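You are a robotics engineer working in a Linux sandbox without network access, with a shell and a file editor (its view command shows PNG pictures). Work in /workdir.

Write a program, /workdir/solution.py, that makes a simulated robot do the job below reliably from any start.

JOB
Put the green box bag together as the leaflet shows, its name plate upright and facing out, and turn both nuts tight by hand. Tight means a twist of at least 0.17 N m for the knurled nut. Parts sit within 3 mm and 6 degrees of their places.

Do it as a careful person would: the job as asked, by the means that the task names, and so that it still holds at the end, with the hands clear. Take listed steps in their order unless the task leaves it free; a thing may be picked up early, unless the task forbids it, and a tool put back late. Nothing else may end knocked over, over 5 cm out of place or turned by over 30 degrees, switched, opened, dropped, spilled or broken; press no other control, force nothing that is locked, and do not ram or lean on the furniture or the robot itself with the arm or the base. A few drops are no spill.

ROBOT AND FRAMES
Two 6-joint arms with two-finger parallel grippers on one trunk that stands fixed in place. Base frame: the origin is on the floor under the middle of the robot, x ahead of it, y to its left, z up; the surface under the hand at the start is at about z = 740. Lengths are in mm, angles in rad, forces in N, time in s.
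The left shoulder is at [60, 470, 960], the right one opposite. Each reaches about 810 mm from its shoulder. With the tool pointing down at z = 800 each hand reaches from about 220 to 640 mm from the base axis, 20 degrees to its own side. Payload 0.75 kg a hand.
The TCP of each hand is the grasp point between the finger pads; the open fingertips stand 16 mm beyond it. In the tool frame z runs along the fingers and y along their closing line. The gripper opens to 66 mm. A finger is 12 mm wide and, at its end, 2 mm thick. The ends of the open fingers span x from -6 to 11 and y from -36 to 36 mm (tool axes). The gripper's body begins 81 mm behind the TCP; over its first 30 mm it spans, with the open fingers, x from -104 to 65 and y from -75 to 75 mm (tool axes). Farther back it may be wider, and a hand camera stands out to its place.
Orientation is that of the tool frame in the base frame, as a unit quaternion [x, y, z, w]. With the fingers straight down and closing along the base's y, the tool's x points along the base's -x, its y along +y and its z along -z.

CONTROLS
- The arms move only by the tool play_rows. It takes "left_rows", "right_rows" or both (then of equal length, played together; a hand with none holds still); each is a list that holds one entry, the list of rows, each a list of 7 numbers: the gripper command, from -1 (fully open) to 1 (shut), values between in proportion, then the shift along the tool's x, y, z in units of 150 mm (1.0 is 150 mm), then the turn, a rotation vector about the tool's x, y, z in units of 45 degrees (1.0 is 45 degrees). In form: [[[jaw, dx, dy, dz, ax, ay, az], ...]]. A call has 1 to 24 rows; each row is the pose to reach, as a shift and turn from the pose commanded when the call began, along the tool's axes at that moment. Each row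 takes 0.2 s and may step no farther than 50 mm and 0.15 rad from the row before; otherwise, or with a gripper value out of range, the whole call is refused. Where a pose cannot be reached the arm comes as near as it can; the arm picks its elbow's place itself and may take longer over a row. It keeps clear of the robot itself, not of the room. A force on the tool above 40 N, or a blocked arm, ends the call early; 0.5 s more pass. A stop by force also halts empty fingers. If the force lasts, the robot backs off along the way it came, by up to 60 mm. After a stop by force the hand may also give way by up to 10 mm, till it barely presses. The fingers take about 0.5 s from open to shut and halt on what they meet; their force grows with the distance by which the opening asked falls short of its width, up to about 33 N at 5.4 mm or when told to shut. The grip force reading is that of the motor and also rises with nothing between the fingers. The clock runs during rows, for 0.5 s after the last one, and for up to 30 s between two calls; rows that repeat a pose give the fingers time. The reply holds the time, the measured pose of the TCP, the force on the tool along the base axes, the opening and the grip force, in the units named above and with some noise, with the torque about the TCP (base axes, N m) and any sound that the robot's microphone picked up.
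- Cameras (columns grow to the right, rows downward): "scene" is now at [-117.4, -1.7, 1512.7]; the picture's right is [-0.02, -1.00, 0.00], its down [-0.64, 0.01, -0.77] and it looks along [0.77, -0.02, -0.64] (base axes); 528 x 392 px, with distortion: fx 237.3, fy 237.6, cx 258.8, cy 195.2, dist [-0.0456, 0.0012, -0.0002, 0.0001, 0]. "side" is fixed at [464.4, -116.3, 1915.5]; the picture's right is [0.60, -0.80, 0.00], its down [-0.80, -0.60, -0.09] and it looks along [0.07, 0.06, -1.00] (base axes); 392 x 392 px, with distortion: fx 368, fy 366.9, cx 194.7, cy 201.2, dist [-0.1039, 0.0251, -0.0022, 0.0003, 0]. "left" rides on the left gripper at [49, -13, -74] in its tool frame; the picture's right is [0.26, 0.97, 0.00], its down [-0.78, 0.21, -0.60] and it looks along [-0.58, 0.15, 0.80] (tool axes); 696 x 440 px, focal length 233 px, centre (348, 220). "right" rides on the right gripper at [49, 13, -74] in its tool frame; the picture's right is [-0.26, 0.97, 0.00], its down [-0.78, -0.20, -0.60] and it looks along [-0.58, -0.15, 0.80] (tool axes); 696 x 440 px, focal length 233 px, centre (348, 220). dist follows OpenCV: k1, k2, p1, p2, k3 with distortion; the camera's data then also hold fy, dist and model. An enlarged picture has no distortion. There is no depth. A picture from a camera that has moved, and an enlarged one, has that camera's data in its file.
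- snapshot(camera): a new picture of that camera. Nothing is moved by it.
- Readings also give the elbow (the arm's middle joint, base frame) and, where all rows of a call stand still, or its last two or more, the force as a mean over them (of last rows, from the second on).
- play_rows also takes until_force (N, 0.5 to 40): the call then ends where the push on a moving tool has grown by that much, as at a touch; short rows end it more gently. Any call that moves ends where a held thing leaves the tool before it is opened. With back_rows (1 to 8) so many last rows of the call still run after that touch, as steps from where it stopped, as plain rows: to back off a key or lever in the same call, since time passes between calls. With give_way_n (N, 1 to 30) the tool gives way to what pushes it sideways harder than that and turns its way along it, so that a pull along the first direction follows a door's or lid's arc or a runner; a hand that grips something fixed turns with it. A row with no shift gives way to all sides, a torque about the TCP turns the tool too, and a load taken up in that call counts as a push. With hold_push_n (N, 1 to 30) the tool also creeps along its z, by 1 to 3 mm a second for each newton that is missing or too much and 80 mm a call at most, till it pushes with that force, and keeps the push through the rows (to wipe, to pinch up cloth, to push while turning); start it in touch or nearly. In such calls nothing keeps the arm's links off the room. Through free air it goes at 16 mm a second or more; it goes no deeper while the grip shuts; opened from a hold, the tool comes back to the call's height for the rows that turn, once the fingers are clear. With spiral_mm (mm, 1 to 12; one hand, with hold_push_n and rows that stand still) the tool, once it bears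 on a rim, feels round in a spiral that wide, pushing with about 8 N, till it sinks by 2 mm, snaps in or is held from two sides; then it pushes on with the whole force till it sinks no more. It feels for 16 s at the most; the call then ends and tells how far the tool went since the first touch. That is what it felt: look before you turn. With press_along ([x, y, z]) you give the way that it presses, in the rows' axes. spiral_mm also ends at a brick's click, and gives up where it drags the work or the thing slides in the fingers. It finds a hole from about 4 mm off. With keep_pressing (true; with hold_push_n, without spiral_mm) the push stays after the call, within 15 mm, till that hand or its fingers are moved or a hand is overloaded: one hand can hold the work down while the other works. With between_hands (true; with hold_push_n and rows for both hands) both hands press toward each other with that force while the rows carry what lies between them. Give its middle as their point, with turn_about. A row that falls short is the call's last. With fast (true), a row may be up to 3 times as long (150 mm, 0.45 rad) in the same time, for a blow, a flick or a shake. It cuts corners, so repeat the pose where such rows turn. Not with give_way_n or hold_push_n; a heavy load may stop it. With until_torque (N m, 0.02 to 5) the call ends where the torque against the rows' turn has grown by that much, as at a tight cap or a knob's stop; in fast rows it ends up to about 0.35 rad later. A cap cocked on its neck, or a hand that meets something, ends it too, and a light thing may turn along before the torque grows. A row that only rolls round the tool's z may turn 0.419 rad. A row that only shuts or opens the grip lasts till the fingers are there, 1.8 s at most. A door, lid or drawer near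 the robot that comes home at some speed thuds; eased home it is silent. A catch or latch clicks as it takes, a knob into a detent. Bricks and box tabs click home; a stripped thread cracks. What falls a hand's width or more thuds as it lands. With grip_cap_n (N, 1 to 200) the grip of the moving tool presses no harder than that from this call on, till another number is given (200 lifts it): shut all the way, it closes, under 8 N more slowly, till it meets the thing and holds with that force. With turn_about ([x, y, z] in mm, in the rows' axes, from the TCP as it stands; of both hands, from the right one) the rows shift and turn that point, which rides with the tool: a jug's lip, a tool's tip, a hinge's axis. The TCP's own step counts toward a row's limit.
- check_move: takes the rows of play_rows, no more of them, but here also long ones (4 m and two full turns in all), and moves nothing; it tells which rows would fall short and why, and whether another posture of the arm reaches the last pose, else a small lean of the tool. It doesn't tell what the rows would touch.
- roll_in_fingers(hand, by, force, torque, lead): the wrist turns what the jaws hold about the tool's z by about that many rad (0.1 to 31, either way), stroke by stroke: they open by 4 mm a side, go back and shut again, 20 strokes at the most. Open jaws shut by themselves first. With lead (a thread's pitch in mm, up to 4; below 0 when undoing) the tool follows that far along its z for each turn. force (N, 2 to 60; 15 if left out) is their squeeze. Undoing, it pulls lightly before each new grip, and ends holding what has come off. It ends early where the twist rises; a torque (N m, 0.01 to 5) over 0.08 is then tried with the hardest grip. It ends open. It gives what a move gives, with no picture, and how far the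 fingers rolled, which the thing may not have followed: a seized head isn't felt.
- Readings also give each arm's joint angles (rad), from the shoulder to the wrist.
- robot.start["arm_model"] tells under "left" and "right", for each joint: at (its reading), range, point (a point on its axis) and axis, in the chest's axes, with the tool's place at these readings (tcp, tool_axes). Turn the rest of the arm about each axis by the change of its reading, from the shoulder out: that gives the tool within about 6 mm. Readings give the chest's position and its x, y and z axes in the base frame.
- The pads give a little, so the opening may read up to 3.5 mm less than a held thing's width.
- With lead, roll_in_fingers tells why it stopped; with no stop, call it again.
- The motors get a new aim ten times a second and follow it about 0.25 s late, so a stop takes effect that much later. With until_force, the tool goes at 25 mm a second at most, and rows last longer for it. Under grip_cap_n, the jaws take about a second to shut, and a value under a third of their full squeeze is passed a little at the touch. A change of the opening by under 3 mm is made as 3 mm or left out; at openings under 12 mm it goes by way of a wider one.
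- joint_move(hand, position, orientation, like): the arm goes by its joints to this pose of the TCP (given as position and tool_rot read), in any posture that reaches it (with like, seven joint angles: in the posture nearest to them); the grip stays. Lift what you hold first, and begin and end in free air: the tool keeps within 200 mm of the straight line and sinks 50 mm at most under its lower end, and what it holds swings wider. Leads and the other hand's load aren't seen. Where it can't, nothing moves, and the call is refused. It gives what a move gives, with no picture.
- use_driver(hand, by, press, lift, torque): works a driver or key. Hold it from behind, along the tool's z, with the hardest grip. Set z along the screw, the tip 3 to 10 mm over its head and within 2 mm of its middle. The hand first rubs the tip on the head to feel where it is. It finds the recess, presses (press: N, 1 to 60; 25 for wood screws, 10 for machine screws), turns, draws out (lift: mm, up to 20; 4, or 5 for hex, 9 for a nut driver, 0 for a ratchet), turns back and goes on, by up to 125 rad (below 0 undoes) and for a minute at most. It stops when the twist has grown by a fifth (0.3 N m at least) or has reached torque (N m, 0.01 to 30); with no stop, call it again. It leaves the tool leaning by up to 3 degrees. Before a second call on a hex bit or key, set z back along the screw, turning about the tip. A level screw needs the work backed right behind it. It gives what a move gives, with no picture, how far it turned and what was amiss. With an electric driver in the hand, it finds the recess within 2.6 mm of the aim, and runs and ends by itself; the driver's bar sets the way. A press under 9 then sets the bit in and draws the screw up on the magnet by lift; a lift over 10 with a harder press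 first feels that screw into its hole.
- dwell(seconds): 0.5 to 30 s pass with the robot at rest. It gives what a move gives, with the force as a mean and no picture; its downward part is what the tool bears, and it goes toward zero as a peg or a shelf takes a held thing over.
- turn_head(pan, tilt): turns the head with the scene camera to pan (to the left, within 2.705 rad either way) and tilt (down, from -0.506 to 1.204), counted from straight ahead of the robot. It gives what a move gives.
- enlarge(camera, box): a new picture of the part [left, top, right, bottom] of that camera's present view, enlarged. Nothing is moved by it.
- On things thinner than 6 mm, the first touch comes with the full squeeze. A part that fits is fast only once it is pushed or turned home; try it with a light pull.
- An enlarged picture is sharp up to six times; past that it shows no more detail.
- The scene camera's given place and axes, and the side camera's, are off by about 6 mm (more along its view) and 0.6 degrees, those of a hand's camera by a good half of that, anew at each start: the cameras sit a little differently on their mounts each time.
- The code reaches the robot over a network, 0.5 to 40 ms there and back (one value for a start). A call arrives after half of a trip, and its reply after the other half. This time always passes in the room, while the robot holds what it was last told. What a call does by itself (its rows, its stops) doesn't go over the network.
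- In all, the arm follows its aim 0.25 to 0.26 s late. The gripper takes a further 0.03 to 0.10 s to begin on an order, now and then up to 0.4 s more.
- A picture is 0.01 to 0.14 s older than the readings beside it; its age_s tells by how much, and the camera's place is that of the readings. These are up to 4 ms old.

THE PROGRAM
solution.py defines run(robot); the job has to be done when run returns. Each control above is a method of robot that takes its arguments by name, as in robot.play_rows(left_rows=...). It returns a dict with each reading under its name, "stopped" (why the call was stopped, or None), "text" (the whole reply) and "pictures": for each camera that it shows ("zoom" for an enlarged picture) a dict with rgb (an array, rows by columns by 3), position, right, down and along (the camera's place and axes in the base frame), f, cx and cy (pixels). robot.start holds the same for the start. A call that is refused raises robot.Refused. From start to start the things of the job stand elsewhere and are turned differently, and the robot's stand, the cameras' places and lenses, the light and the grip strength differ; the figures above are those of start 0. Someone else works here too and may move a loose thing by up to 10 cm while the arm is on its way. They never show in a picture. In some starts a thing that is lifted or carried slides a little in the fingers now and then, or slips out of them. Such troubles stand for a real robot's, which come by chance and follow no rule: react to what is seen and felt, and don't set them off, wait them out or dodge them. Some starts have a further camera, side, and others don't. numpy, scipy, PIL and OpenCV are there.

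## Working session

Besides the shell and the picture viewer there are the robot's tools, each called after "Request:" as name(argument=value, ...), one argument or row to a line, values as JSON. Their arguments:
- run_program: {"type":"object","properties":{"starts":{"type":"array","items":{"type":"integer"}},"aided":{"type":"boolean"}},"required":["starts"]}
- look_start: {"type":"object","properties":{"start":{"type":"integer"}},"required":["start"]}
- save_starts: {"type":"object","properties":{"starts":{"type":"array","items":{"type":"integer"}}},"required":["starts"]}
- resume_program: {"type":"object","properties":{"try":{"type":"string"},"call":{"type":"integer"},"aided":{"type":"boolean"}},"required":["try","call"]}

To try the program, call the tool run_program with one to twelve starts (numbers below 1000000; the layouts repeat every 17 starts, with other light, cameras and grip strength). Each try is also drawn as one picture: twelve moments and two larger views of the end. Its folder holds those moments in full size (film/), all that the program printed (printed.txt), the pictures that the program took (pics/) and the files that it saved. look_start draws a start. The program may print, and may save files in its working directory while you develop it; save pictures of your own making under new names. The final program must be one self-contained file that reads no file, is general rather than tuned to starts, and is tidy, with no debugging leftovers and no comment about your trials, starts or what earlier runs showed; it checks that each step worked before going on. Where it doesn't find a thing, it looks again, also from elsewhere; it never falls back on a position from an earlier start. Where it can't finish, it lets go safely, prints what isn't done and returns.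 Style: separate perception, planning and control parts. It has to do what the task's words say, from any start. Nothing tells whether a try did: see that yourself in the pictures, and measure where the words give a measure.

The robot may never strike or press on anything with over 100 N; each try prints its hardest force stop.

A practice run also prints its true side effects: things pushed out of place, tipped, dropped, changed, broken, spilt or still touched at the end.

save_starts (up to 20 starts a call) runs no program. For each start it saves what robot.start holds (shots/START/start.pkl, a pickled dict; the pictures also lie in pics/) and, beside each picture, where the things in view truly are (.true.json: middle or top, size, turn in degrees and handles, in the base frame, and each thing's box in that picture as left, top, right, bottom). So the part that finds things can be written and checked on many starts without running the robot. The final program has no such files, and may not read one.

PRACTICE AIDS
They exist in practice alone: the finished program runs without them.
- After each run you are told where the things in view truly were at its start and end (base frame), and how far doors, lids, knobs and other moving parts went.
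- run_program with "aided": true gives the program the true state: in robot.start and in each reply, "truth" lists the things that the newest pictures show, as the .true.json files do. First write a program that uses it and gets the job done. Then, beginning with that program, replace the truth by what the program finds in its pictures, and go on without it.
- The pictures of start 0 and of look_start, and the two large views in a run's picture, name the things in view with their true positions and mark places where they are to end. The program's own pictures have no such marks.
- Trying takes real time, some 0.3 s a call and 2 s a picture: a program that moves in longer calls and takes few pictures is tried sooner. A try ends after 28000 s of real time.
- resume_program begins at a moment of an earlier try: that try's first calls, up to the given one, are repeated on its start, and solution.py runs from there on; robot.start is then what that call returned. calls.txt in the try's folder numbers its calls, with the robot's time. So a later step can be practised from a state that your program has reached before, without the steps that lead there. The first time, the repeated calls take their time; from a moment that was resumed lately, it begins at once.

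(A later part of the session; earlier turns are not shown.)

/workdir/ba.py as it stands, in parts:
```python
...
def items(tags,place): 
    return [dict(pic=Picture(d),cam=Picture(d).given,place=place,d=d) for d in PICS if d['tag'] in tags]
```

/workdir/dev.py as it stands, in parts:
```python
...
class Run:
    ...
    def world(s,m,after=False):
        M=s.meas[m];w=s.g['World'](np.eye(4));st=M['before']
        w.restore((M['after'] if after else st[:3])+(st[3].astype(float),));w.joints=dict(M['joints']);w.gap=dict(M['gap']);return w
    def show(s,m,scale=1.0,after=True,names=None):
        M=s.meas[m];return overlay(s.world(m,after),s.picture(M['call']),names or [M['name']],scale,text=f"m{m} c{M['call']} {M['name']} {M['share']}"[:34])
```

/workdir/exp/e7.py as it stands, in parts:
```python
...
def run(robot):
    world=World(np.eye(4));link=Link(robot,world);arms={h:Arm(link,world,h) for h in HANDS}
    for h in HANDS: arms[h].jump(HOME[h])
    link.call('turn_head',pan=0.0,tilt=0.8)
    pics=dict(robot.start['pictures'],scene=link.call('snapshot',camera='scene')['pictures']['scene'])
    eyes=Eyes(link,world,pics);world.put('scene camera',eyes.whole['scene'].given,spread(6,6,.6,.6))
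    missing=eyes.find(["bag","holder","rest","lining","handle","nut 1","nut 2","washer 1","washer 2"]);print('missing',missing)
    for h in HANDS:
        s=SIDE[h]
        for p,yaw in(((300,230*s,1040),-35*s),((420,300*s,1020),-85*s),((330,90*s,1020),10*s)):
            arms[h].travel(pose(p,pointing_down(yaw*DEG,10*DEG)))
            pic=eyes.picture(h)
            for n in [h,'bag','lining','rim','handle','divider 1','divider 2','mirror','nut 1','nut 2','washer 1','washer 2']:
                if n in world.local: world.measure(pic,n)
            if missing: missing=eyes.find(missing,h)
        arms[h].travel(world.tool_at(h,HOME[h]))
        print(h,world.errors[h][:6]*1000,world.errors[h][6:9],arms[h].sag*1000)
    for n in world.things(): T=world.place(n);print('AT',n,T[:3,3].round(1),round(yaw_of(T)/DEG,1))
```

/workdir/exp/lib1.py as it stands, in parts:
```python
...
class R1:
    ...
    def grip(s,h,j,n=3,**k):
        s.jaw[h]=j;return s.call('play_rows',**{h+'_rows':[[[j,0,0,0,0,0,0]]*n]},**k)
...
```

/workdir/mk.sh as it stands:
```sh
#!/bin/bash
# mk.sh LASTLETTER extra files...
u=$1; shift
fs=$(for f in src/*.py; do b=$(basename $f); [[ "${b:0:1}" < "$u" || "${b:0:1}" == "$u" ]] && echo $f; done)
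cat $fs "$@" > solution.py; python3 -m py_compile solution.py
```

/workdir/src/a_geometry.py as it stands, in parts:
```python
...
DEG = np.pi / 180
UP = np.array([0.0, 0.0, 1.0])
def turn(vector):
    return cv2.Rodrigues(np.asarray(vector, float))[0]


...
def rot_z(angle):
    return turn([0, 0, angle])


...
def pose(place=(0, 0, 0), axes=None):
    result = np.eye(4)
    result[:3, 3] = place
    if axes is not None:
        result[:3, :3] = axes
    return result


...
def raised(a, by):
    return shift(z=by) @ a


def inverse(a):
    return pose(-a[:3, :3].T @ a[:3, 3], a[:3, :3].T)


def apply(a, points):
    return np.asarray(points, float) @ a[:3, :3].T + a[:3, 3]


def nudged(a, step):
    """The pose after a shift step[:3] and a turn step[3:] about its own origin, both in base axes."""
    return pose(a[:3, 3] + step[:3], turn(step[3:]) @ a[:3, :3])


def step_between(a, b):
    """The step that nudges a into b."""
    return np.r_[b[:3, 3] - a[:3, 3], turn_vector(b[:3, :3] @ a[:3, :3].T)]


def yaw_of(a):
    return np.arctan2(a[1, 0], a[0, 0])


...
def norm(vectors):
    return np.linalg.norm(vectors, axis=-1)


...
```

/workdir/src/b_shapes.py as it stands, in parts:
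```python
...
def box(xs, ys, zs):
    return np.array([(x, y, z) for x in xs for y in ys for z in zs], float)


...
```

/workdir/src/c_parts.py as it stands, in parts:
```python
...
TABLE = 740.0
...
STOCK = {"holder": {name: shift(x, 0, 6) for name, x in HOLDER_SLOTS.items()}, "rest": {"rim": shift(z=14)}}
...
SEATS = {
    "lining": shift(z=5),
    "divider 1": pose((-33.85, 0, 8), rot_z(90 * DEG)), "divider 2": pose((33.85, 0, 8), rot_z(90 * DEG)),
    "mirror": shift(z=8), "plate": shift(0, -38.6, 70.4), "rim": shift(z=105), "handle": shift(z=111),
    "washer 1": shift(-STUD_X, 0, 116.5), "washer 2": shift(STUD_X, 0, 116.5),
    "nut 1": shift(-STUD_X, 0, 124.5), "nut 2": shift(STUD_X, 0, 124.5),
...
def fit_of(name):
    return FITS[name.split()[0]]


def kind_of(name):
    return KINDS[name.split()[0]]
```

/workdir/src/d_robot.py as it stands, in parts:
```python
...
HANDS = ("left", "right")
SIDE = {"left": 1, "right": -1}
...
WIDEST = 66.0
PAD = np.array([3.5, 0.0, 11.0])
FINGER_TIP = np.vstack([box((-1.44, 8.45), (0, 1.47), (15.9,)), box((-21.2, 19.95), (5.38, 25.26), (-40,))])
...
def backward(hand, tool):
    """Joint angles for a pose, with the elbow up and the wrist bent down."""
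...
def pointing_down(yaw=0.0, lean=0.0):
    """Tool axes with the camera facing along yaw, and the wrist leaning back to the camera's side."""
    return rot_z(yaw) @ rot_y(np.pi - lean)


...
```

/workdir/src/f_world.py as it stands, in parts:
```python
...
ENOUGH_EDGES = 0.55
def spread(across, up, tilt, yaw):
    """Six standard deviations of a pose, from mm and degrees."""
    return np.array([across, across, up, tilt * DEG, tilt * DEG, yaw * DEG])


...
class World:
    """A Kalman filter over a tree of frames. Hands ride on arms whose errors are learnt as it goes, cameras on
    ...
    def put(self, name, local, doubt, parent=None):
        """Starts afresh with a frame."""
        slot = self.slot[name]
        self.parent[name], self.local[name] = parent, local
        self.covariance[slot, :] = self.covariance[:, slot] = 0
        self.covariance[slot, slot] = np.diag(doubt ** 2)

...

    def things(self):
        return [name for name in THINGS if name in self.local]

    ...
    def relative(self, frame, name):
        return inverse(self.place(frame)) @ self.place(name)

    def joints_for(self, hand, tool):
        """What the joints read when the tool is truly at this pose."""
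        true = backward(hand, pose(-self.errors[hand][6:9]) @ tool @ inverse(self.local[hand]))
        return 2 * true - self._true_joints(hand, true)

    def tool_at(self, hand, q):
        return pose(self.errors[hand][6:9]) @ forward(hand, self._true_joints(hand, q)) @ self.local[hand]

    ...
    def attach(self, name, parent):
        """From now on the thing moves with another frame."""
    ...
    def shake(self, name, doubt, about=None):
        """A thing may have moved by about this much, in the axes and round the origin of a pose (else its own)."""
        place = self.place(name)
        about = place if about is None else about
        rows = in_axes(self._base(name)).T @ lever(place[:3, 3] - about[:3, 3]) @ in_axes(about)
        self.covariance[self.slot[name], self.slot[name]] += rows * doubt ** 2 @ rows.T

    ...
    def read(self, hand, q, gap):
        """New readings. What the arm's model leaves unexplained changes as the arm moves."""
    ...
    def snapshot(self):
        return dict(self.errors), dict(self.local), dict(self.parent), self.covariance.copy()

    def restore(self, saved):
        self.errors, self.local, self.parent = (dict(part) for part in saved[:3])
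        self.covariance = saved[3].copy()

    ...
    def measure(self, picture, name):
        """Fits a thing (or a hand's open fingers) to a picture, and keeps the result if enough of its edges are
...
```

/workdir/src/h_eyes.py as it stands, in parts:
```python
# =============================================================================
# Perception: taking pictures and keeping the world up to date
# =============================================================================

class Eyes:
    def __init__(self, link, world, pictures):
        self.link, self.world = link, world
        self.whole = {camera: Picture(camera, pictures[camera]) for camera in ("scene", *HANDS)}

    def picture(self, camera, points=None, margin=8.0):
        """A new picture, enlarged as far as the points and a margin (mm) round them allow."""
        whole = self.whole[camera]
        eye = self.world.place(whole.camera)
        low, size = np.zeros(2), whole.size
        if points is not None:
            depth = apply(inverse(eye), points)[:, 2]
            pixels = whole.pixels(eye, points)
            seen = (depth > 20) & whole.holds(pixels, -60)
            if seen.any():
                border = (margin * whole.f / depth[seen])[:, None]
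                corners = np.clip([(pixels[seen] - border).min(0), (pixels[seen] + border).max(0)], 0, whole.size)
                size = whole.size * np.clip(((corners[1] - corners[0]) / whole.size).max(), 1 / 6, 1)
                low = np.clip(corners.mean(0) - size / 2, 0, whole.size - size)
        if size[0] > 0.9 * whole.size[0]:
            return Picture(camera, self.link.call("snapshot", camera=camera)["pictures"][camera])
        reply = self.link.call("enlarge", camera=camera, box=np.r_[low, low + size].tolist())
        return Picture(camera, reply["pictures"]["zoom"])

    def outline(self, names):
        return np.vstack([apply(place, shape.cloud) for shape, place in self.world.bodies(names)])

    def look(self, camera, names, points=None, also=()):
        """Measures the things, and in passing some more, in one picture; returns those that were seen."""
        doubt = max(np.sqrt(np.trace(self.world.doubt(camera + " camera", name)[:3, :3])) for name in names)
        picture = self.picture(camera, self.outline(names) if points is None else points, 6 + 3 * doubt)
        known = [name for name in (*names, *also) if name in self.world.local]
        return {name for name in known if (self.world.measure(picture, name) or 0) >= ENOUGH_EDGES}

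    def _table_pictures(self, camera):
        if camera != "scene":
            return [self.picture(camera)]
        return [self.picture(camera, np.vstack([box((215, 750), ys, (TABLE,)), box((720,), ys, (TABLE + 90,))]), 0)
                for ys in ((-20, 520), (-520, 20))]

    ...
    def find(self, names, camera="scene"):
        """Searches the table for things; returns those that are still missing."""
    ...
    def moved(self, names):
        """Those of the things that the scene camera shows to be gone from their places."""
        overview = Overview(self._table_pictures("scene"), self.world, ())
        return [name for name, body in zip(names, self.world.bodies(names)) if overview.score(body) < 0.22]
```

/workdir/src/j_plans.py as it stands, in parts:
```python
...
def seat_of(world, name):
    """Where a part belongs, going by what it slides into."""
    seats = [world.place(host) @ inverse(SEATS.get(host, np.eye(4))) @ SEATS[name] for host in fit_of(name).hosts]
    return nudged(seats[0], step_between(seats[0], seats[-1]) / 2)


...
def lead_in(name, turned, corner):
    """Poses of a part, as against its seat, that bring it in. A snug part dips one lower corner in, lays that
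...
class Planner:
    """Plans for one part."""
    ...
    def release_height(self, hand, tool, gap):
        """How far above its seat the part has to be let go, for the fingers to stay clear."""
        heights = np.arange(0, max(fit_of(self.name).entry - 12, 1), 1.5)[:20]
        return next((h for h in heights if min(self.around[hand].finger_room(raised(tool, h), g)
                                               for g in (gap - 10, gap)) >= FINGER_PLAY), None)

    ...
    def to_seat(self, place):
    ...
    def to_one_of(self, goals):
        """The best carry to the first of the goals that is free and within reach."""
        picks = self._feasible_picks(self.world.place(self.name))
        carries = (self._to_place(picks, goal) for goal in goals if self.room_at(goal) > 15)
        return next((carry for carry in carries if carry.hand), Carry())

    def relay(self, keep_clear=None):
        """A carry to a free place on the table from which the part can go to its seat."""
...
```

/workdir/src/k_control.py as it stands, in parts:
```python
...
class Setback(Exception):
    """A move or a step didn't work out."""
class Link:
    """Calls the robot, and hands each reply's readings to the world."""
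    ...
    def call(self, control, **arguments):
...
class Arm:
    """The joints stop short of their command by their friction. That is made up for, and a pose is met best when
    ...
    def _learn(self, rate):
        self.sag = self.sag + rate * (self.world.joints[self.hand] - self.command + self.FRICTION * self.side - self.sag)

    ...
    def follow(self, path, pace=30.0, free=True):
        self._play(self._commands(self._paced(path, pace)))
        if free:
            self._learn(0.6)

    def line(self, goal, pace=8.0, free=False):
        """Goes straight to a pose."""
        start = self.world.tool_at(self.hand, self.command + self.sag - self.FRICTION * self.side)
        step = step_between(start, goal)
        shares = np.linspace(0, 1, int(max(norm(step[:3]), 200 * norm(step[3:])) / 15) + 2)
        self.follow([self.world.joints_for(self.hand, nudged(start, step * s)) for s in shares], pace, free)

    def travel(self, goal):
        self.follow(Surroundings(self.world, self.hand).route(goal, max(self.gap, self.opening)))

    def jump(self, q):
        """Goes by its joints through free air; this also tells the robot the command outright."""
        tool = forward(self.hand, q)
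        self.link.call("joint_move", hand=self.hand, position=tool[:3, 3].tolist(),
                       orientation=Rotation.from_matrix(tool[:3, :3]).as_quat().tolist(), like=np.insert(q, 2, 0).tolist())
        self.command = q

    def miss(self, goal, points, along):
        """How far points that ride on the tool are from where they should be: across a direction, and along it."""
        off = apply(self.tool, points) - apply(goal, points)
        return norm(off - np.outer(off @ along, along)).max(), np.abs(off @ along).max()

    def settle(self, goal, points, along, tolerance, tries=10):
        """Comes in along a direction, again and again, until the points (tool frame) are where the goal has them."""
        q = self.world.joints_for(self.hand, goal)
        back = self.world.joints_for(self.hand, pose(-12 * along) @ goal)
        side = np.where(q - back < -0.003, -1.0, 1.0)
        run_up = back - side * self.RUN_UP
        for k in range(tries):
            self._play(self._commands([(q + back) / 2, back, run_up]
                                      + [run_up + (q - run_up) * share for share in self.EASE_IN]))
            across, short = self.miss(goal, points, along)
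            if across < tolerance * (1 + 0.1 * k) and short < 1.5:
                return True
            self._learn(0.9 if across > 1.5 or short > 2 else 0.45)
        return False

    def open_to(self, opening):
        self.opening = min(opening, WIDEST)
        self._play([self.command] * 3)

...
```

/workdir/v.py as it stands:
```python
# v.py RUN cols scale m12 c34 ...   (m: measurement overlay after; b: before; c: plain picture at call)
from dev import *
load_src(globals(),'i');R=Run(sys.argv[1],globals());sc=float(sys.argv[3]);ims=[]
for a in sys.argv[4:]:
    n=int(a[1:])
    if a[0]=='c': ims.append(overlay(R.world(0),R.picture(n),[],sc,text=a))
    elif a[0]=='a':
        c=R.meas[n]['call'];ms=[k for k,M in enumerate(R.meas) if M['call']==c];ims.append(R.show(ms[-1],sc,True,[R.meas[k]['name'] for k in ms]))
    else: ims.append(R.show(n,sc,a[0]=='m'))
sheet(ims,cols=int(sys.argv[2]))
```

```bash
cd /workdir && python3 - <<'E'
s=open('src/h_eyes.py').read()
a=s.index('    def look(');b=s.index('    def _table_pictures')
s=s[:a]+'''    def _track(self, picture, name):
        """Measures a thing. If it doesn't fit well where it was, it may have slid: on the table, or in the fingers."""
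        world, parent = self.world, self.world.parent[name]
        if parent in HANDS:
            slides, about = SLIPS, world.place(parent) @ pose(PAD)
        else:
            slides, about = SLIDES if parent is None else (), pose(world.place(name)[:3, 3])
        start = world.snapshot()
        share = world.measure(picture, name)
        best = share or 0.0, world.snapshot()
        for slide in slides:
            if share is None or best[0] > 0.8:
                break
            world.restore(start)
            world.shake(name, slide * [1, 1, 1, 1, 1, not kind_of(name).is_round], about)
            wider = world.measure(picture, name) or 0.0
            if wider > max(best[0] + 0.08, ENOUGH_EDGES + 0.08):
                best = wider, world.snapshot()
        world.restore(best[1])
        return best[0] >= ENOUGH_EDGES

    def look(self, camera, names, points=None, also=()):
        """Measures the things, and in passing some more, in one picture; returns those that were seen."""
        doubt = max(np.sqrt(np.trace(self.world.doubt(camera + " camera", name)[:3, :3])) for name in names)
        picture = self.picture(camera, self.outline(names) if points is None else points, 6 + 3 * doubt)
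        seen = {name for name in names if self._track(picture, name)}
        return seen | {name for name in also if name in self.world.local
                       and (self.world.measure(picture, name) or 0) >= ENOUGH_EDGES}

'''+s[b:]
s=s.replace('''class Eyes:''','''SLIDES = spread(3, 0, 0, 2), spread(18, 0, 0, 10)
SLIPS = np.array([1.5, 0.3, 1.5, 0.02, 0.04, 0.02]), np.array([5, 0.5, 5, 0.03, 0.15, 0.03])


class Eyes:''')
open('src/h_eyes.py','w').write(s)

s=open('src/k_control.py').read()
a=s.index('    def line(');b=s.index('    def travel')
s=s[:a]+'''    def line(self, *goals, pace=8.0):
        """Goes straight to one pose after another."""
        start = self.world.tool_at(self.hand, self.command + self.sag - self.FRICTION * self.side)
        tools = [start]
        for a, b in zip((start, *goals), goals):
            step = step_between(a, b)
            count = int(max(norm(step[:3]), 200 * norm(step[3:])) / 15) + 1
            tools += [nudged(a, step * (k + 1) / count) for k in range(count)]
        self.follow([self.world.joints_for(self.hand, tool) for tool in tools], pace, free=False)

'''+s[b:]
s=s.replace('''            if across < tolerance * (1 + 0.1 * k) and short < 1.5:
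                return True
            self._learn(0.9 if across > 1.5 or short > 2 else 0.45)
''','''            self._learn(0.9 if across > 1.5 or short > 2 else 0.5)
            if across < tolerance * (1 + 0.1 * k) and short < 1.2:
                return True
''')
open('src/k_control.py','w').write(s)
E
cat > src/l_hands.py <<'E'


# =============================================================================
# Control: what a hand does with a part
# =============================================================================

HOME = {hand: backward(hand, pose((200, 620 * side, 1050), pointing_down(0.3 * side))) for hand, side in SIDE.items()}
TIGHT = 0.26


class Hand:
    def __init__(self, link, world, eyes, name):
        self.link, self.world, self.eyes, self.name = link, world, eyes, name
        self.arm, self.part, self.grip = Arm(link, world, name), None, None

    def park(self):
        if np.abs(self.world.joints[self.name] - HOME[self.name]).max() > 0.1:
            self.arm.travel(self.world.tool_at(self.name, HOME[self.name]))

    def _tool_for(self, place):
        """The tool's pose that has the held part at a place."""
        return place @ inverse(self.world.relative(self.name, self.part))

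    def _underside(self):
        """The held part's lower corners, in the tool frame."""
        shape = kind_of(self.part).shape
        return apply(self.world.relative(self.name, self.part), box(*zip(shape.low[:2], shape.high[:2]), (0,)))

    def _see(self, names, also=()):
        missing = set(names) - self.eyes.look(self.name, names, also=also)
        if missing:
            raise Setback(f"the {self.name} hand doesn't see the {' and '.join(sorted(missing))}")

    def _check_hold(self):
        if not self.grip.width - 4.5 < self.arm.gap < self.grip.width + 2.5:
            raise Setback(f"the {self.name} hand has no proper hold of the {self.part}")

    def _note_hold(self):
        """The pads have centred the part and squared it up."""
        frame = self.world.relative(self.name, self.part) @ self.grip.pinch.frame
        across = frame[:3, 1] * np.sign(frame[1, 1])
        squared = pose(frame[:3, 3] * [1, 0, 1], turn(np.cross(across, Y)) @ frame[:3, :3])
        self.world.put(self.part, squared @ inverse(self.grip.pinch.frame), np.full(6, 1e-3), self.name)
        self.world.shake(self.part, np.array([1.2, 0.4, 1.0, 0.015, 0.025, 0.015]), self.arm.tool @ pose(PAD))

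    def take(self, part, grip):
        world, arm = self.world, self.arm

        def tool(height=0.0):
            return raised(world.place(part) @ grip.tool, height)

        shape = kind_of(part).shape
        depth = apply(world.place(part), shape.points)[:, 2].max() - apply(tool(), FINGER_TIP)[:, 2].min()
        arm.open_to(WIDEST)
        arm.travel(tool(depth + 25))
        self._see([part])
        arm.open_to(grip.opening)
        arm.settle(tool(depth + 4), FINGER_TIP[:4], -UP, 0.8)
        self._see([part])
        if arm.miss(tool(depth + 4), FINGER_TIP[:4], -UP)[0] > 1.0:
            arm.settle(tool(depth + 4), FINGER_TIP[:4], -UP, 0.8)
        arm.line(tool(), pace=5)
        arm.open_to(0)
        self.part, self.grip = part, grip
        self._check_hold()
        self._note_hold()
        arm.line(raised(tool(), LIFT + 5), pace=6)
        self._check_hold()
        self._see([part])

    def _let_go(self, parent, doubt, local=None):
        part, self.part = self.part, None
        self.arm.open_to(self.grip.parting)
        if local is None:
            self.world.attach(part, parent)
            self.world.shake(part, doubt)
        else:
            self.world.put(part, local, doubt, parent)
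        top = apply(self.world.place(part), kind_of(part).shape.points)[:, 2].max()
        tips = apply(self.arm.tool, FINGER_TIP)[:, 2].min()
        self.arm.line(raised(self.arm.tool, max(top - tips, 0) + 20))
        self.arm.open_to(WIDEST)

    def set_down(self, goal):
        part = self.part
        self.arm.travel(self._tool_for(raised(goal, LIFT)))
        self._check_hold()
        self._see([part])
        self.arm.settle(self._tool_for(raised(goal, 6)), self._underside(), -UP, 2.0, tries=4)
        self.arm.line(self._tool_for(raised(goal, -1.5)), pace=3)
        place = self.world.place(part)
        self._let_go(None, spread(2.5, 0.1, 0.1, 1.5), pose((*place[:2, 3], TABLE), rot_z(yaw_of(place))))
        self._see([part])

    def _sight(self):
        """Measures the held part and what it goes into."""
        self._check_hold()
        part, hosts = self.part, fit_of(self.part).hosts
        mouth = apply(raised(seat_of(self.world, part), fit_of(part).entry),
                      box(*zip(kind_of(part).shape.low[:2] - 15, kind_of(part).shape.high[:2] + 15), (0,)))
        points = np.vstack([self.eyes.outline([part]), mouth])
        names = list(dict.fromkeys(["bag", *hosts, part]))
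        seen = self.eyes.look("scene", names, points) | self.eyes.look(self.name, names, points)
        if not {part, "bag"} <= seen:
            raise Setback(f"the {part} and the bag are not both in sight")

    def _engage(self, turned):
        """Brings the held part a little way into its seat; tells whether it went in."""
        world, arm, part = self.world, self.arm, self.part

        def tools():
            camera = apply(inverse(seat_of(world, part)), world.place(self.name + " camera")[:3, 3])
            return [self._tool_for(seat_of(world, part) @ stage) for stage in lead_in(part, turned, np.sign(camera[:2]))]

        for _ in range(3):
            arm.settle(tools()[0], self._underside(), -UP, 0.7)
            self._sight()
            across, short = arm.miss(tools()[0], self._underside(), -UP)
            if across < 1.0 and short < 1.3:
                break
        arm.line(*tools()[1:], pace=1.5)
        world.shake("bag", spread(0.5, 0, 0, 0.2))
        world.shake(part, np.array([0.3, 0.1, 0.3, 0.005, 0.01, 0.005]), arm.tool @ pose(PAD))
        self._sight()
        height = apply(inverse(seat_of(world, part)) @ arm.tool, self._underside())[:, 2]
        print("engage", part, height.round(1), fit_of(part).entry, arm.miss(tools()[-1], self._underside(), -UP))
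        return height.max() < fit_of(part).entry - 4

    def insert(self, turned):
        world, arm, part = self.world, self.arm, self.part

        def tool(height):
            return self._tool_for(raised(seat_of(world, part), height) @ turned)

        above = fit_of(part).entry + 20
        arm.travel(tool(above))
        self._sight()
        for _ in range(4):
            if self._engage(turned):
                break
            arm.line(tool(above))
        else:
            raise Setback(f"the {part} doesn't go in")
        height = Planner(world, part).release_height(self.name, tool(0), self.grip.parting)
        arm.line(tool(height), pace=6)
        print("release", part, height, arm.miss(tool(height), self._underside(), -UP))
        self._let_go("bag", spread(0.5, 1.0, 0.4, 0.4), SEATS[part])
        self._see([part], also=["bag"])

    def screw_on(self, turned):
        world, arm, part = self.world, self.arm, self.part

        def tool(height):
            return self._tool_for(raised(seat_of(world, part), height) @ turned)

        entry = fit_of(part).entry
        arm.travel(tool(entry + 20))
        self._sight()
        for _ in range(3):
            arm.settle(tool(entry + 3), self._underside(), -UP, 0.5)
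            self._sight()
            if arm.miss(tool(entry + 3), self._underside(), -UP)[0] < 0.8:
                break
        arm.line(tool(entry - 6), pace=1.5)
        print("nut at", apply(inverse(seat_of(world, part)), world.place(part)[:3, 3]))
        for _ in range(3):
            reply = self.link.call("roll_in_fingers", hand=self.name, by=25.0, force=15, torque=TIGHT, lead=1.0)
            print(reply["text"])
            print("nut at", apply(inverse(seat_of(world, part)), world.place(part)[:3, 3]))
        arm.command = world.joints[self.name] - arm.sag
        self._let_go("bag", spread(0.3, 3.0, 0.4, 0.1), SEATS[part])
        self._see([part], also=["bag"])
E
cat > src/m_job.py <<'E'


# =============================================================================
# The job
# =============================================================================

WORK_PLACE = pose((300, 0, TABLE), rot_z(-90 * DEG))
LOOSE_THINGS = ("bag", "holder", "rest", "lining", "handle", "nut 1", "nut 2", "washer 1", "washer 2")
VIEWS = (((300, 230, 1040), -35), ((420, 300, 1020), -85), ((330, 90, 1020), 10))


def in_work_place(name, place):
    points = apply(inverse(WORK_PLACE) @ place, kind_of(name).shape.cloud)
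    return (np.abs(points[:, :2]) < (165, 95)).all(1).any()


class Job:
    def __init__(self, robot):
        self.world = World(np.eye(4))
        self.link = Link(robot, self.world)
        self.link.call("turn_head", pan=0.0, tilt=0.8)
        scene = self.link.call("snapshot", camera="scene")["pictures"]["scene"]
        self.eyes = Eyes(self.link, self.world, dict(robot.start["pictures"], scene=scene))
        self.world.put("scene camera", self.eyes.whole["scene"].given, spread(6, 6, 0.6, 0.6))
        self.hands = {name: Hand(self.link, self.world, self.eyes, name) for name in HANDS}

    def survey(self):
        for hand in self.hands.values():
            hand.arm.jump(HOME[hand.name])
        missing = self.eyes.find(LOOSE_THINGS)
        for hand in self.hands.values():
            side = SIDE[hand.name]
            for place, yaw in VIEWS:
                hand.arm.travel(pose(np.multiply(place, (1, side, 1)), pointing_down(side * yaw * DEG, 10 * DEG)))
                picture = self.eyes.picture(hand.name)
                for name in [hand.name, *self.world.things()]:
                    if name not in STOCK:
                        self.world.measure(picture, name)
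                if missing:
                    missing = self.eyes.find(missing, hand.name)
            hand.park()

    def _carry(self, name, carry):
        if not carry.hand:
            raise Setback(f"no way is found to move the {name}")
        hand = self.hands[carry.hand]
        hand.take(name, carry.grip)
        hand.set_down(carry.goal)
        hand.park()

    def bring_bag(self):
        world = self.world
        for name in world.things():
            if name in SEATS and in_work_place(name, world.place(name)):
                planner, saved = Planner(world, name), world.snapshot()
                world.local["bag"] = WORK_PLACE
                carry = planner.relay(in_work_place)
                world.restore(saved)
                self._carry(name, carry)
        self._carry("bag", Planner(world, "bag").to_one_of([WORK_PLACE]))

    def fit(self, name):
        world = self.world
        if name not in world.local and self.eyes.find([name]):
            raise Setback(f"the {name} isn't found")
        carry = Planner(world, name).to_seat(world.place(name))
        if not carry.hand:
            self._carry(name, Planner(world, name).relay())
            carry = Planner(world, name).to_seat(world.place(name))
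        hand = self.hands[carry.hand]
        hand.take(name, carry.grip)
        (hand.screw_on if name.startswith("nut") else hand.insert)(carry.goal)
        hand.park()

    def sort_pairs(self):
        for kind in ("washer", "nut"):
            pair = [f"{kind} {k}" for k in (1, 2)]
            if all(name in self.world.local for name in pair) and np.diff([self.world.place(n)[1, 3] for n in pair]) > 0:
                self.world.swap(*pair)

    def run(self):
        self.survey()
        self.sort_pairs()
        self.bring_bag()
        for name in SEATS:
            self.fit(name)


def run(robot):
    Job(robot).run()
E
python3 - <<'E'
s=open('/workdir/src/f_world.py').read()
s=s.replace('''    def things(self):''','''    def swap(self, a, b):
        """Two like things on the table change names."""
        order = np.arange(len(self.covariance))
        order[self.slot[a]], order[self.slot[b]] = order[self.slot[b]].copy(), order[self.slot[a]].copy()
        self.covariance = self.covariance[np.ix_(order, order)]
        self.local[a], self.local[b] = self.local[b], self.local[a]

    def things(self):''')
open('/workdir/src/f_world.py','w').write(s)
E
cat > exp/devhook.py <<'E'


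import pickle,time,sys,os,traceback
np.set_printoptions(precision=2,suppress=True,linewidth=160)
LOG=[];MEAS=[];T0=time.time()
class Tap:
    def __init__(s,r): s._r=r;s.start=r.start;s.Refused=r.Refused;LOG.append(('start',{},r.start))
    def __getattr__(s,name):
        def f(**k):
            r=getattr(s._r,name)(**k);Tap.N+=1;LOG.append((name,k,r))
            if r.get('stopped'): print('  STOP',Tap.N,name,r['stopped'])
            t=r.get('text','')
            for l in t.split('\n'):
                if 'sound' in l.lower() or 'hear' in l.lower() or 'thud' in l or 'click' in l: print('  SOUND',Tap.N,l[:200])
            return r
        return f
Tap.N=0
_measure=World.measure
def measure_(self,picture,name):
    before=self.snapshot();j=dict(self.joints);g=dict(self.gap);a=self.relative(picture.camera,name)
    share=_measure(self,picture,name);b=self.relative(picture.camera,name)
    d=step_between(np.eye(4),inverse(a)@b)*[1,1,1,57.3,57.3,57.3]
    if share is not None:
        MEAS.append(dict(call=Tap.N,name=name,share=share,before=before[:3]+(np.diag(before[3]).astype(np.float32),),after=self.snapshot()[:3],joints=j,gap=g))
        print(f'   m{len(MEAS)-1} c{Tap.N} {picture.camera[:-7]} f{picture.f:.0f} {name} {share:.2f}',' '.join(f'{x:.1f}' for x in d))
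    return share
World.measure=measure_
def _trace(cls,name,show=lambda s,a,r:''):
    fn=getattr(cls,name)
    def w(s,*a,**k):
        n=Tap.N;t=time.process_time()
        r=fn(s,*a,**k);print(f'{" " if cls is not Job else "== "}{name} c{n}-{Tap.N} {time.process_time()-t:.0f}s',show(s,a,r));return r
    setattr(cls,name,w)
_trace(Arm,'settle',lambda s,a,r:f"{r} miss {np.array(s.miss(*a[:3]))} sag {(s.sag*1000).round()}")
_trace(Hand,'take',lambda s,a,r:f"{a[0]} {s.name} lean {a[1].lean/DEG:.0f} gap {s.arm.gap} off {step_between(inverse(a[1].tool),s.world.relative(s.name,a[0]))*[1,1,1,57.3,57.3,57.3]}")
for _n in ('set_down','insert','screw_on'): _trace(Hand,_n)
for _n in ('survey','bring_bag','fit'): _trace(Job,_n,lambda s,a,r:f"{a} t={time.time()-T0:.0f} clock {s.link.last.get('clock')} "+(str(step_between(SEATS[a[0]],s.world.relative('bag',a[0]))*[1,1,1,57.3,57.3,57.3]) if a else ''))
_run=run
def run(robot):
    try: _run(Tap(robot))
    except Exception: traceback.print_exc(file=sys.stdout)
    finally:
        for _,_,r in LOG:
            for p in (r.get('pictures') or {}).values(): p.pop('rgb',None)
        pickle.dump(dict(log=LOG,meas=MEAS),open('dev.pkl','wb'))
E
sed -i 's/+(st\[3\].astype(float),))/+(np.diag(st[3].astype(float)) if st[3].ndim==1 else st[3].astype(float),))/' dev.py
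./mk.sh m exp/devhook.py; echo ok
```

```text
ok
```

Request:
run_program(
  starts=[3],
)

```text
start 3: the program ran to its end; ended at 176 s after 93 calls; force stops 0; side effects: bag lining is still touched; picture: runs/011_start3/film.png
truly, at the start (base frame, mm): bag lining middle [599.0, 172.0, 788.0], turned 144.0 degrees; divider middle [393.0, 278.0, 791.0], turned -83.0 degrees; divider middle [401.0, 211.0, 791.0], turned -83.0 degrees; mirror panel middle [410.0, 140.0, 790.0], turned -83.0 degrees; name plate middle [419.0, 72.0, 762.0], turned -83.0 degrees; bag rim middle [416.0, -352.0, 757.0], turned -104.0 degrees; bag handle middle [563.0, -286.0, 776.0], turned -86.0 degrees; leather washer middle [622.0, -232.0, 744.0], turned 41.0 degrees; leather washer middle [319.0, -195.0, 744.0], turned 73.0 degrees; knurled nut middle [263.0, -13.0, 751.0], turned 49.0 degrees; knurled nut middle [317.0, 200.0, 751.0], turned 123.0 degrees; box bag middle [466.0, -100.0, 807.0], turned -90.0 degrees; panel holder middle [406.0, 177.0, 752.0], turned -83.0 degrees; rim rest middle [416.0, -352.0, 747.0], turned -104.0 degrees
truly, at the end (base frame, mm): bag lining middle [600.0, 172.0, 788.0], turned 144.0 degrees; divider middle [393.0, 278.0, 791.0], turned -83.0 degrees; divider middle [401.0, 211.0, 791.0], turned -83.0 degrees; mirror panel middle [410.0, 140.0, 790.0], turned -83.0 degrees; name plate middle [419.0, 72.0, 762.0], turned -83.0 degrees; bag rim middle [416.0, -352.0, 757.0], turned -104.0 degrees; bag handle middle [563.0, -286.0, 776.0], turned -86.0 degrees; leather washer middle [622.0, -232.0, 744.0], turned 41.0 degrees; leather washer middle [319.0, -195.0, 744.0], turned 73.0 degrees; knurled nut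 middle [331.0, -287.0, 751.0], turned -10.0 degrees; knurled nut middle [317.0, 200.0, 751.0], turned 123.0 degrees; panel holder middle [406.0, 177.0, 752.0], turned -83.0 degrees; box bag middle [300.0, -6.0, 807.0], turned -91.0 degrees; thread spool middle [900.0, 380.0, 765.0], turned -90.0 degrees; leaflet middle [817.0, -146.0, 873.0], turned -101.0 degrees
 2.17  0.02 -1.58  0.07 -0.08 -0.03]
   m73 c45 right f1002 nut 2 0.68 -0.0 0.0 0.0 0.0 0.1 0.0
   m74 c45 right f1002 nut 2 0.71 -0.5 0.3 -1.2 1.1 0.2 -0.1
   m75 c45 right f1002 nut 2 0.76 -0.6 0.4 -1.2 1.5 0.2 -0.1
 settle c45-46 0s True miss [0.8  0.28] sag [ 1. 16.  5. -4. -1.  3.]
   m76 c51 right f871 nut 2 0.80 0.2 -0.4 0.4 0.0 -0.0 -0.0
   m77 c51 right f871 nut 2 0.79 0.3 -0.4 0.4 0.0 -0.0 -0.0
   m78 c51 right f871 nut 2 0.79 0.3 -0.4 0.4 0.0 -0.0 -0.0
 set_down c43-51 1s 
   m79 c57 right f399 bag 0.95 0.5 -0.2 -0.5 0.0 0.0 0.0
 settle c58-60 0s True miss [0.62 0.39] sag [ 1. 20.  4. -6.  2. -0.]
   m80 c61 right f398 bag 0.96 -0.0 0.1 0.0 0.0 0.1 0.0
   m81 c65 right f316 bag 0.65 -1.0 0.8 -1.0 0.3 0.1 0.3
   m82 c65 right f316 bag 0.68 -2.9 0.9 0.6 0.6 1.2 0.6
   m83 c65 right f316 bag 0.63 -2.6 2.5 -0.1 1.3 1.2 0.5
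 take c53-65 1s bag right lean 0 gap 27.2 off [-1.52  1.    0.54 -0.12 -0.4  -0.3 ]
   m84 c67 right f354 bag 0.69 0.3 0.0 -0.2 -0.0 -0.3 -0.2
   m85 c67 right f354 bag 0.69 0.6 -0.1 -0.4 -0.1 -0.6 -0.3
   m86 c67 right f354 bag 0.62 -1.1 0.4 1.1 0.3 0.5 -0.1
 settle c67-69 0s True miss [0.98 0.31] sag [-1. 23.  8. -1.  4. -1.]
   m87 c74 right f386 bag 0.94 1.3 -0.4 0.2 0.1 0.2 -0.3
 set_down c65-74 1s 
== bring_bag c31-76 6s () t=158 clock 141.3 
   m88 c80 left f384 lining 0.90 3.3 0.3 -0.3 -0.0 -0.1 -0.1
 settle c81-90 0s True miss [0.95 0.24] sag [-1. 26.  8. -0.  5. -1.]
   m89 c91 left f374 lining 0.90 0.4 0.3 0.3 0.0 0.0 -0.0
Traceback (most recent call last):
  File "solution.py", line 1830, in run
    try: _run(Tap(robot))
         ~~~~^^^^^^^^^^^^
  File "solution.py", line 1790, in run
    Job(robot).run()
    ~~~~~~~~~~~~~~^^
  File "solution.py", line 1786, in run
    self.fit(name)
    ~~~~~~~~^^^^^^
  File "solution.py", line 1822, in w
    r=fn(s,*a,**k);print(f'{" " if cls is not Job else "== "}{name} c{n}-{Tap.N} {time.process_time()-t:.0f}s',show(s,a,r));return r
  File "solution.py", line 1771, in fit
    hand.take(name, carry.grip)
    ~~~~~~~~~^^^^^^^^^^^^^^^^^^
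  File "solution.py", line 1822, in w
    r=fn(s,*a,**k);print(f'{" " if cls is not Job else "== "}{name} c{n}-{Tap.N} {time.process_time()-t:.0f}s',show(s,a,r));return r
  File "solution.py", line 1593, in take
    self._check_hold()
    ~~~~~~~~~~~~~~~~^^
  File "solution.py", line 1564, in _check_hold
    raise Setback(f"the {self.name} hand has no proper hold of the {self.part}")
<run_path>.Setback: the left hand has no proper hold of the lining
```

```bash
cd /workdir && grep -v "^   m" runs/011_start3/printed.txt | head -20; head -64 runs/011_start3/printed.txt | cut -c1-70 | awk '{print $1,$3,$5,$6,$7}' | paste -sd'|' | cut -c1-2200; python3 - <<'E'
import pickle
d=pickle.load(open('/workdir/runs/011_start3/dev.pkl','rb'))
for n,k,r in d['log'][-2:]: print(n,r['text'])
E
python3 v.py 011 2 0.9 m81 m87 m89 m76
```

```text
== survey c2-31 12s () t=62 clock 52.8 
 settle c36-38 0s True miss [0.41 0.57] sag [ 1. 17.  7. -3. -2.  1.]
 take c31-43 1s nut 2 right lean 5 gap 22.4 off [ 2.17  0.02 -1.58  0.07 -0.08 -0.03]
 settle c45-46 0s True miss [0.8  0.28] sag [ 1. 16.  5. -4. -1.  3.]
 set_down c43-51 1s 
 settle c58-60 0s True miss [0.62 0.39] sag [ 1. 20.  4. -6.  2. -0.]
 take c53-65 1s bag right lean 0 gap 27.2 off [-1.52  1.    0.54 -0.12 -0.4  -0.3 ]
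 settle c67-69 0s True miss [0.98 0.31] sag [-1. 23.  8. -1.  4. -1.]
 set_down c65-74 1s 
== bring_bag c31-76 6s () t=158 clock 141.3 
 settle c81-90 0s True miss [0.95 0.24] sag [-1. 26.  8. -0.  5. -1.]
Traceback (most recent call last):
  File "solution.py", line 1830, in run
    try: _run(Tap(robot))
         ~~~~^^^^^^^^^^^^
  File "solution.py", line 1790, in run
    Job(robot).run()
    ~~~~~~~~~~~~~~^^
  File "solution.py", line 1786, in run
    self.fit(name)
m0 scene bag 0.97 0.9|m1 scene divider 1 0.92|m2 scene divider 2 0.94|m3 scene mirror 0.94 1.1|m4 scene plate 0.95 1.0|m5 scene holder 1.00 0.3|m6 scene rim 0.98 0.3|m7 scene rest 0.57 2.2|m8 scene rest 0.60 2.3|m9 scene rest 0.60 2.3|m10 scene lining 0.87 -2.4|m11 scene handle 0.94 0.2|m12 scene nut 1 1.00|m13 scene nut 2 1.00|m14 scene washer 1 0.88|m15 scene washer 2 0.91|m16 left left 0.93 0.4|m17 left bag 0.99 -12.2|m18 left lining 0.89 -3.1|m19 left divider 1 0.81|m20 left divider 2 0.84|m21 left mirror 0.61 0.0|m22 left plate 0.86 -0.0|m23 left washer 1 0.82|m24 left left 0.99 0.0|m25 left bag 0.93 9.0|m26 left lining 0.92 -1.2|m27 left divider 1 0.94|m28 left divider 2 0.95|m29 left mirror 0.87 0.0|m30 left rim 0.94 -0.0|m31 left handle 0.90 0.0|m32 left left 0.98 0.0|m33 left bag 0.90 -1.7|m34 left lining 0.93 1.5|m35 left divider 1 0.80|m36 left divider 2 0.87|m37 left mirror 0.84 -0.1|m38 left plate 1.00 -0.0|m39 left handle 0.98 -0.0|m40 left washer 2 0.89|m41 right right 0.94 -5.2|m42 right bag 0.94 23.5|m43 right lining 0.88 1.3|m44 right rim 0.95 0.5|m45 right handle 0.90 -0.1|m46 right washer 1 0.84|m47 right right 0.98 -0.0|m48 right bag 0.95 -4.2|m49 right lining 0.87 0.4|m50 right divider 1 0.92|m51 right divider 2 0.46|m52 right mirror 0.49 0.0|m53 right rim 0.96 0.0|m54 right handle 0.97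 -0.7|m55 right washer 1 0.94|m56 right washer 2 0.89|m57 right right 0.98 -0.0|m58 right bag 0.98 0.1|m59 right lining 0.89 -0.8|m60 right mirror 0.86 -0.0|m61 right plate 0.97 0.1|m62 right rim 0.91 0.1|m63 right handle 1.00 -0.0
play_rows clock: 174.4
left_position: [602.3, 174.7, 837.8]
left_tool_rot: [0.294, 0.949, -0.036, 0.107]
left_ft_force: [1.2, -0.8, 1.7]
left_moment: [0.04, 0.05, 0.0]
left_finger_gap: 66.0
left_grip_force: 0.2
left_joint angles: [0.489, 0.948, 0.0, 0.806, 0.031, 1.166, -0.12]
left_elbow: [305.9, 338.9, 1087.0]
right_position: [198.5, -618.6, 1054.9]
right_tool_rot: [0.15, 0.989, -0.011, 0.011]
right_ft_force: [0.6, -0.5, -0.2]
right_moment: [0.02, 0.01, 0.0]
right_finger_gap: 66.0
right_grip_force: 0.1
right_joint angles: [-0.819, -0.539, 0.0, 2.087, -0.002, 1.562, -0.52]
right_elbow: [-10.2, -395.0, 1248.1]
left joints allow a turn about the tool's z of: [2.793, -3.142]
chest position: [-0.1, -0.1, 960.0]
chest axes: [[1.0, 0.0, 0.0], [0.0, 1.0, 0.0], [0.0, 0.0, 1.0]]
head pan, tilt: [0.0, 0.798]
play_rows clock: 175.9
left_position: [602.8, 174.2, 838.2]
left_tool_rot: [0.294, 0.949, -0.035, 0.109]
left_ft_force: [-2.7, 2.7, 5.0]
left_mean force: [-1.57, 1.12, 5.58]
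left_moment: [0.01, -0.1, -0.02]
left_finger_gap: 46.2
left_grip_force: 19.5
left_joint angles: [0.49, 0.944, 0.0, 0.81, 0.031, 1.159, -0.12]
left_elbow: [305.1, 339.0, 1088.1]
right_position: [198.5, -618.6, 1054.9]
right_tool_rot: [0.15, 0.989, -0.011, 0.011]
right_ft_force: [0.4, -0.7, -0.5]
right_mean force: [0.6, -0.32, 0.04]
right_moment: [0.0, 0.0, 0.03]
right_finger_gap: 66.0
right_grip_force: 0.1
right_joint angles: [-0.819, -0.539, 0.0, 2.087, -0.002, 1.562, -0.52]
right_elbow: [-10.2, -395.0, 1248.1]
left joints allow a turn about the tool's z of: [2.793, -3.142]
chest position: [-0.2, -0.1, 960.0]
chest axes: [[1.0, 0.0, 0.0001], [0.0, 1.0, 0.0], [-0.0001, 0.0, 1.0]]
head pan, tilt: [0.0, 0.798]
```

View /workdir/pics/m.png

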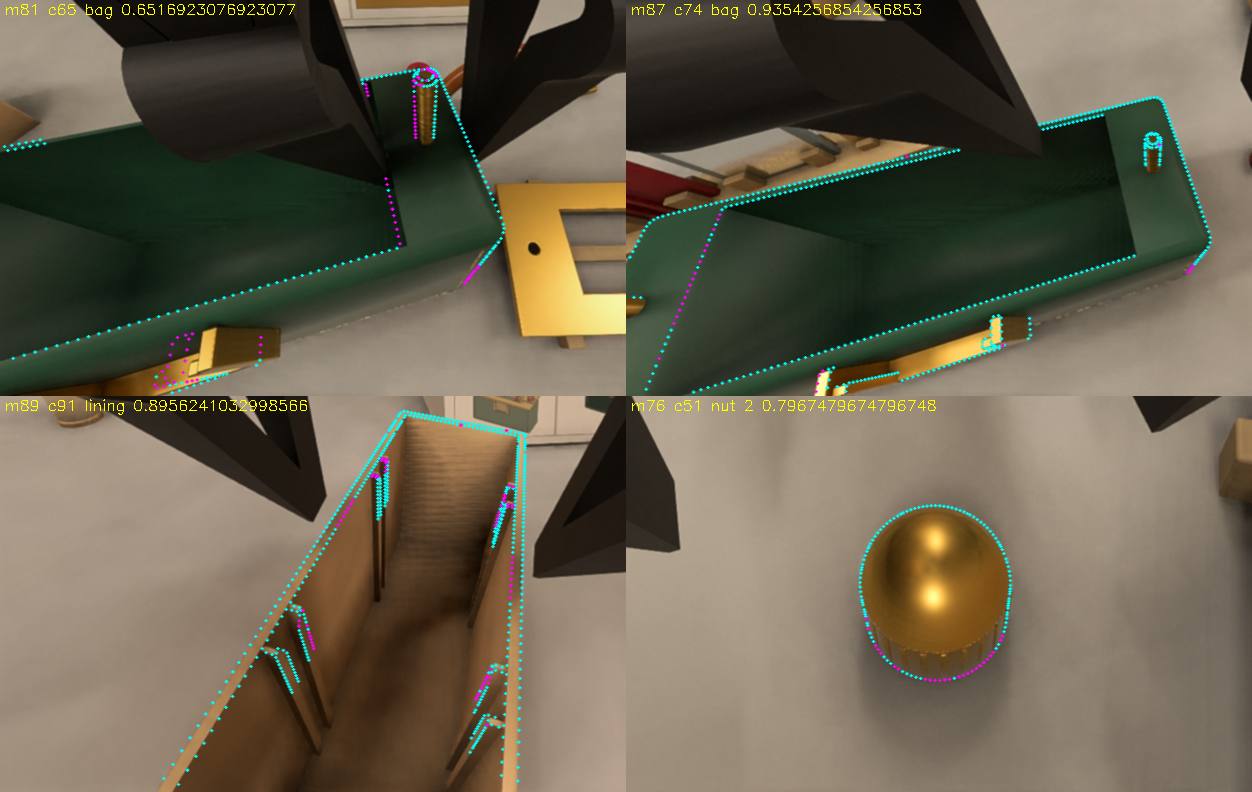

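```bash
cd /workdir && ls runs/011_start3 runs/011_start3/film; python3 - <<'E'
import pickle
d=pickle.load(open('/workdir/runs/011_start3/dev.pkl','rb'))
for i,(n,k,r) in enumerate(d['log']):
    if n=='play_rows' and 39<=i<=44 or 62<=i<=73 and n=='play_rows': print(i,r['clock'],r['right_position'],r['right_ft_force'],r['right_moment'],r['right_finger_gap'],r['right_grip_force'])
E
```

```text
runs/011_start3:
calls.txt
dev.pkl
film
film.png
pics
printed.txt
solution.py

runs/011_start3/film:
00_0s.png
01_7s.png
02_27s.png
03_38s.png
04_52s.png
05_68s.png
06_87s.png
07_105s.png
08_119s.png
09_133s.png
10_159s.png
11_176s.png
40 74.4 [264.7, -23.1, 760.6] [0.4, 1.2, 1.6] [-0.07, 0.03, 0.01] 44.9 0.1
41 75.7 [264.4, -23.8, 759.9] [-0.5, -1.6, 5.8] [0.08, -0.12, -0.02] 22.4 20.4
42 77.8 [264.5, -25.9, 790.0] [0.0, 0.0, -3.6] [0.07, -0.07, -0.05] 22.4 21.2
44 81.7 [333.1, -286.3, 787.9] [0.5, -0.1, 1.5] [-0.04, 0.07, 0.03] 22.4 20.8
62 115.3 [474.1, -201.8, 843.1] [0.0, 0.4, 2.3] [-0.07, 0.03, 0.02] 50.7 0.1
63 116.7 [474.4, -201.8, 842.7] [0.7, 0.7, 6.3] [-0.1, 0.09, 0.01] 27.2 21.5
64 118.8 [471.5, -203.1, 866.1] [0.3, 0.2, -4.9] [-0.32, -0.09, -0.04] 27.2 20.8
66 122.4 [307.2, -113.8, 869.5] [-0.2, 1.6, -2.2] [-0.39, 0.07, 0.0] 27.2 20.6
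68 125.2 [311.7, -114.7, 849.0] [0.7, 0.5, -1.9] [-0.39, 0.01, 0.03] 27.2 20.8
69 127.5 [310.4, -113.4, 850.1] [0.4, 0.2, -1.7] [-0.42, 0.02, 0.03] 27.2 21.5
70 129.0 [310.3, -112.4, 844.3] [0.7, -1.6, 0.7] [0.04, 0.13, 0.03] 27.2 21.2
71 130.3 [309.7, -112.3, 843.2] [-0.4, -1.6, 0.3] [0.08, -0.04, 0.01] 40.1 0.1
72 133.1 [308.6, -111.1, 911.2] [0.8, 1.2, -2.6] [0.06, -0.06, 0.04] 40.1 0.2
73 134.4 [309.1, -110.3, 912.5] [0.2, 0.7, -1.8] [0.04, -0.02, 0.02] 66.0 0.1
```

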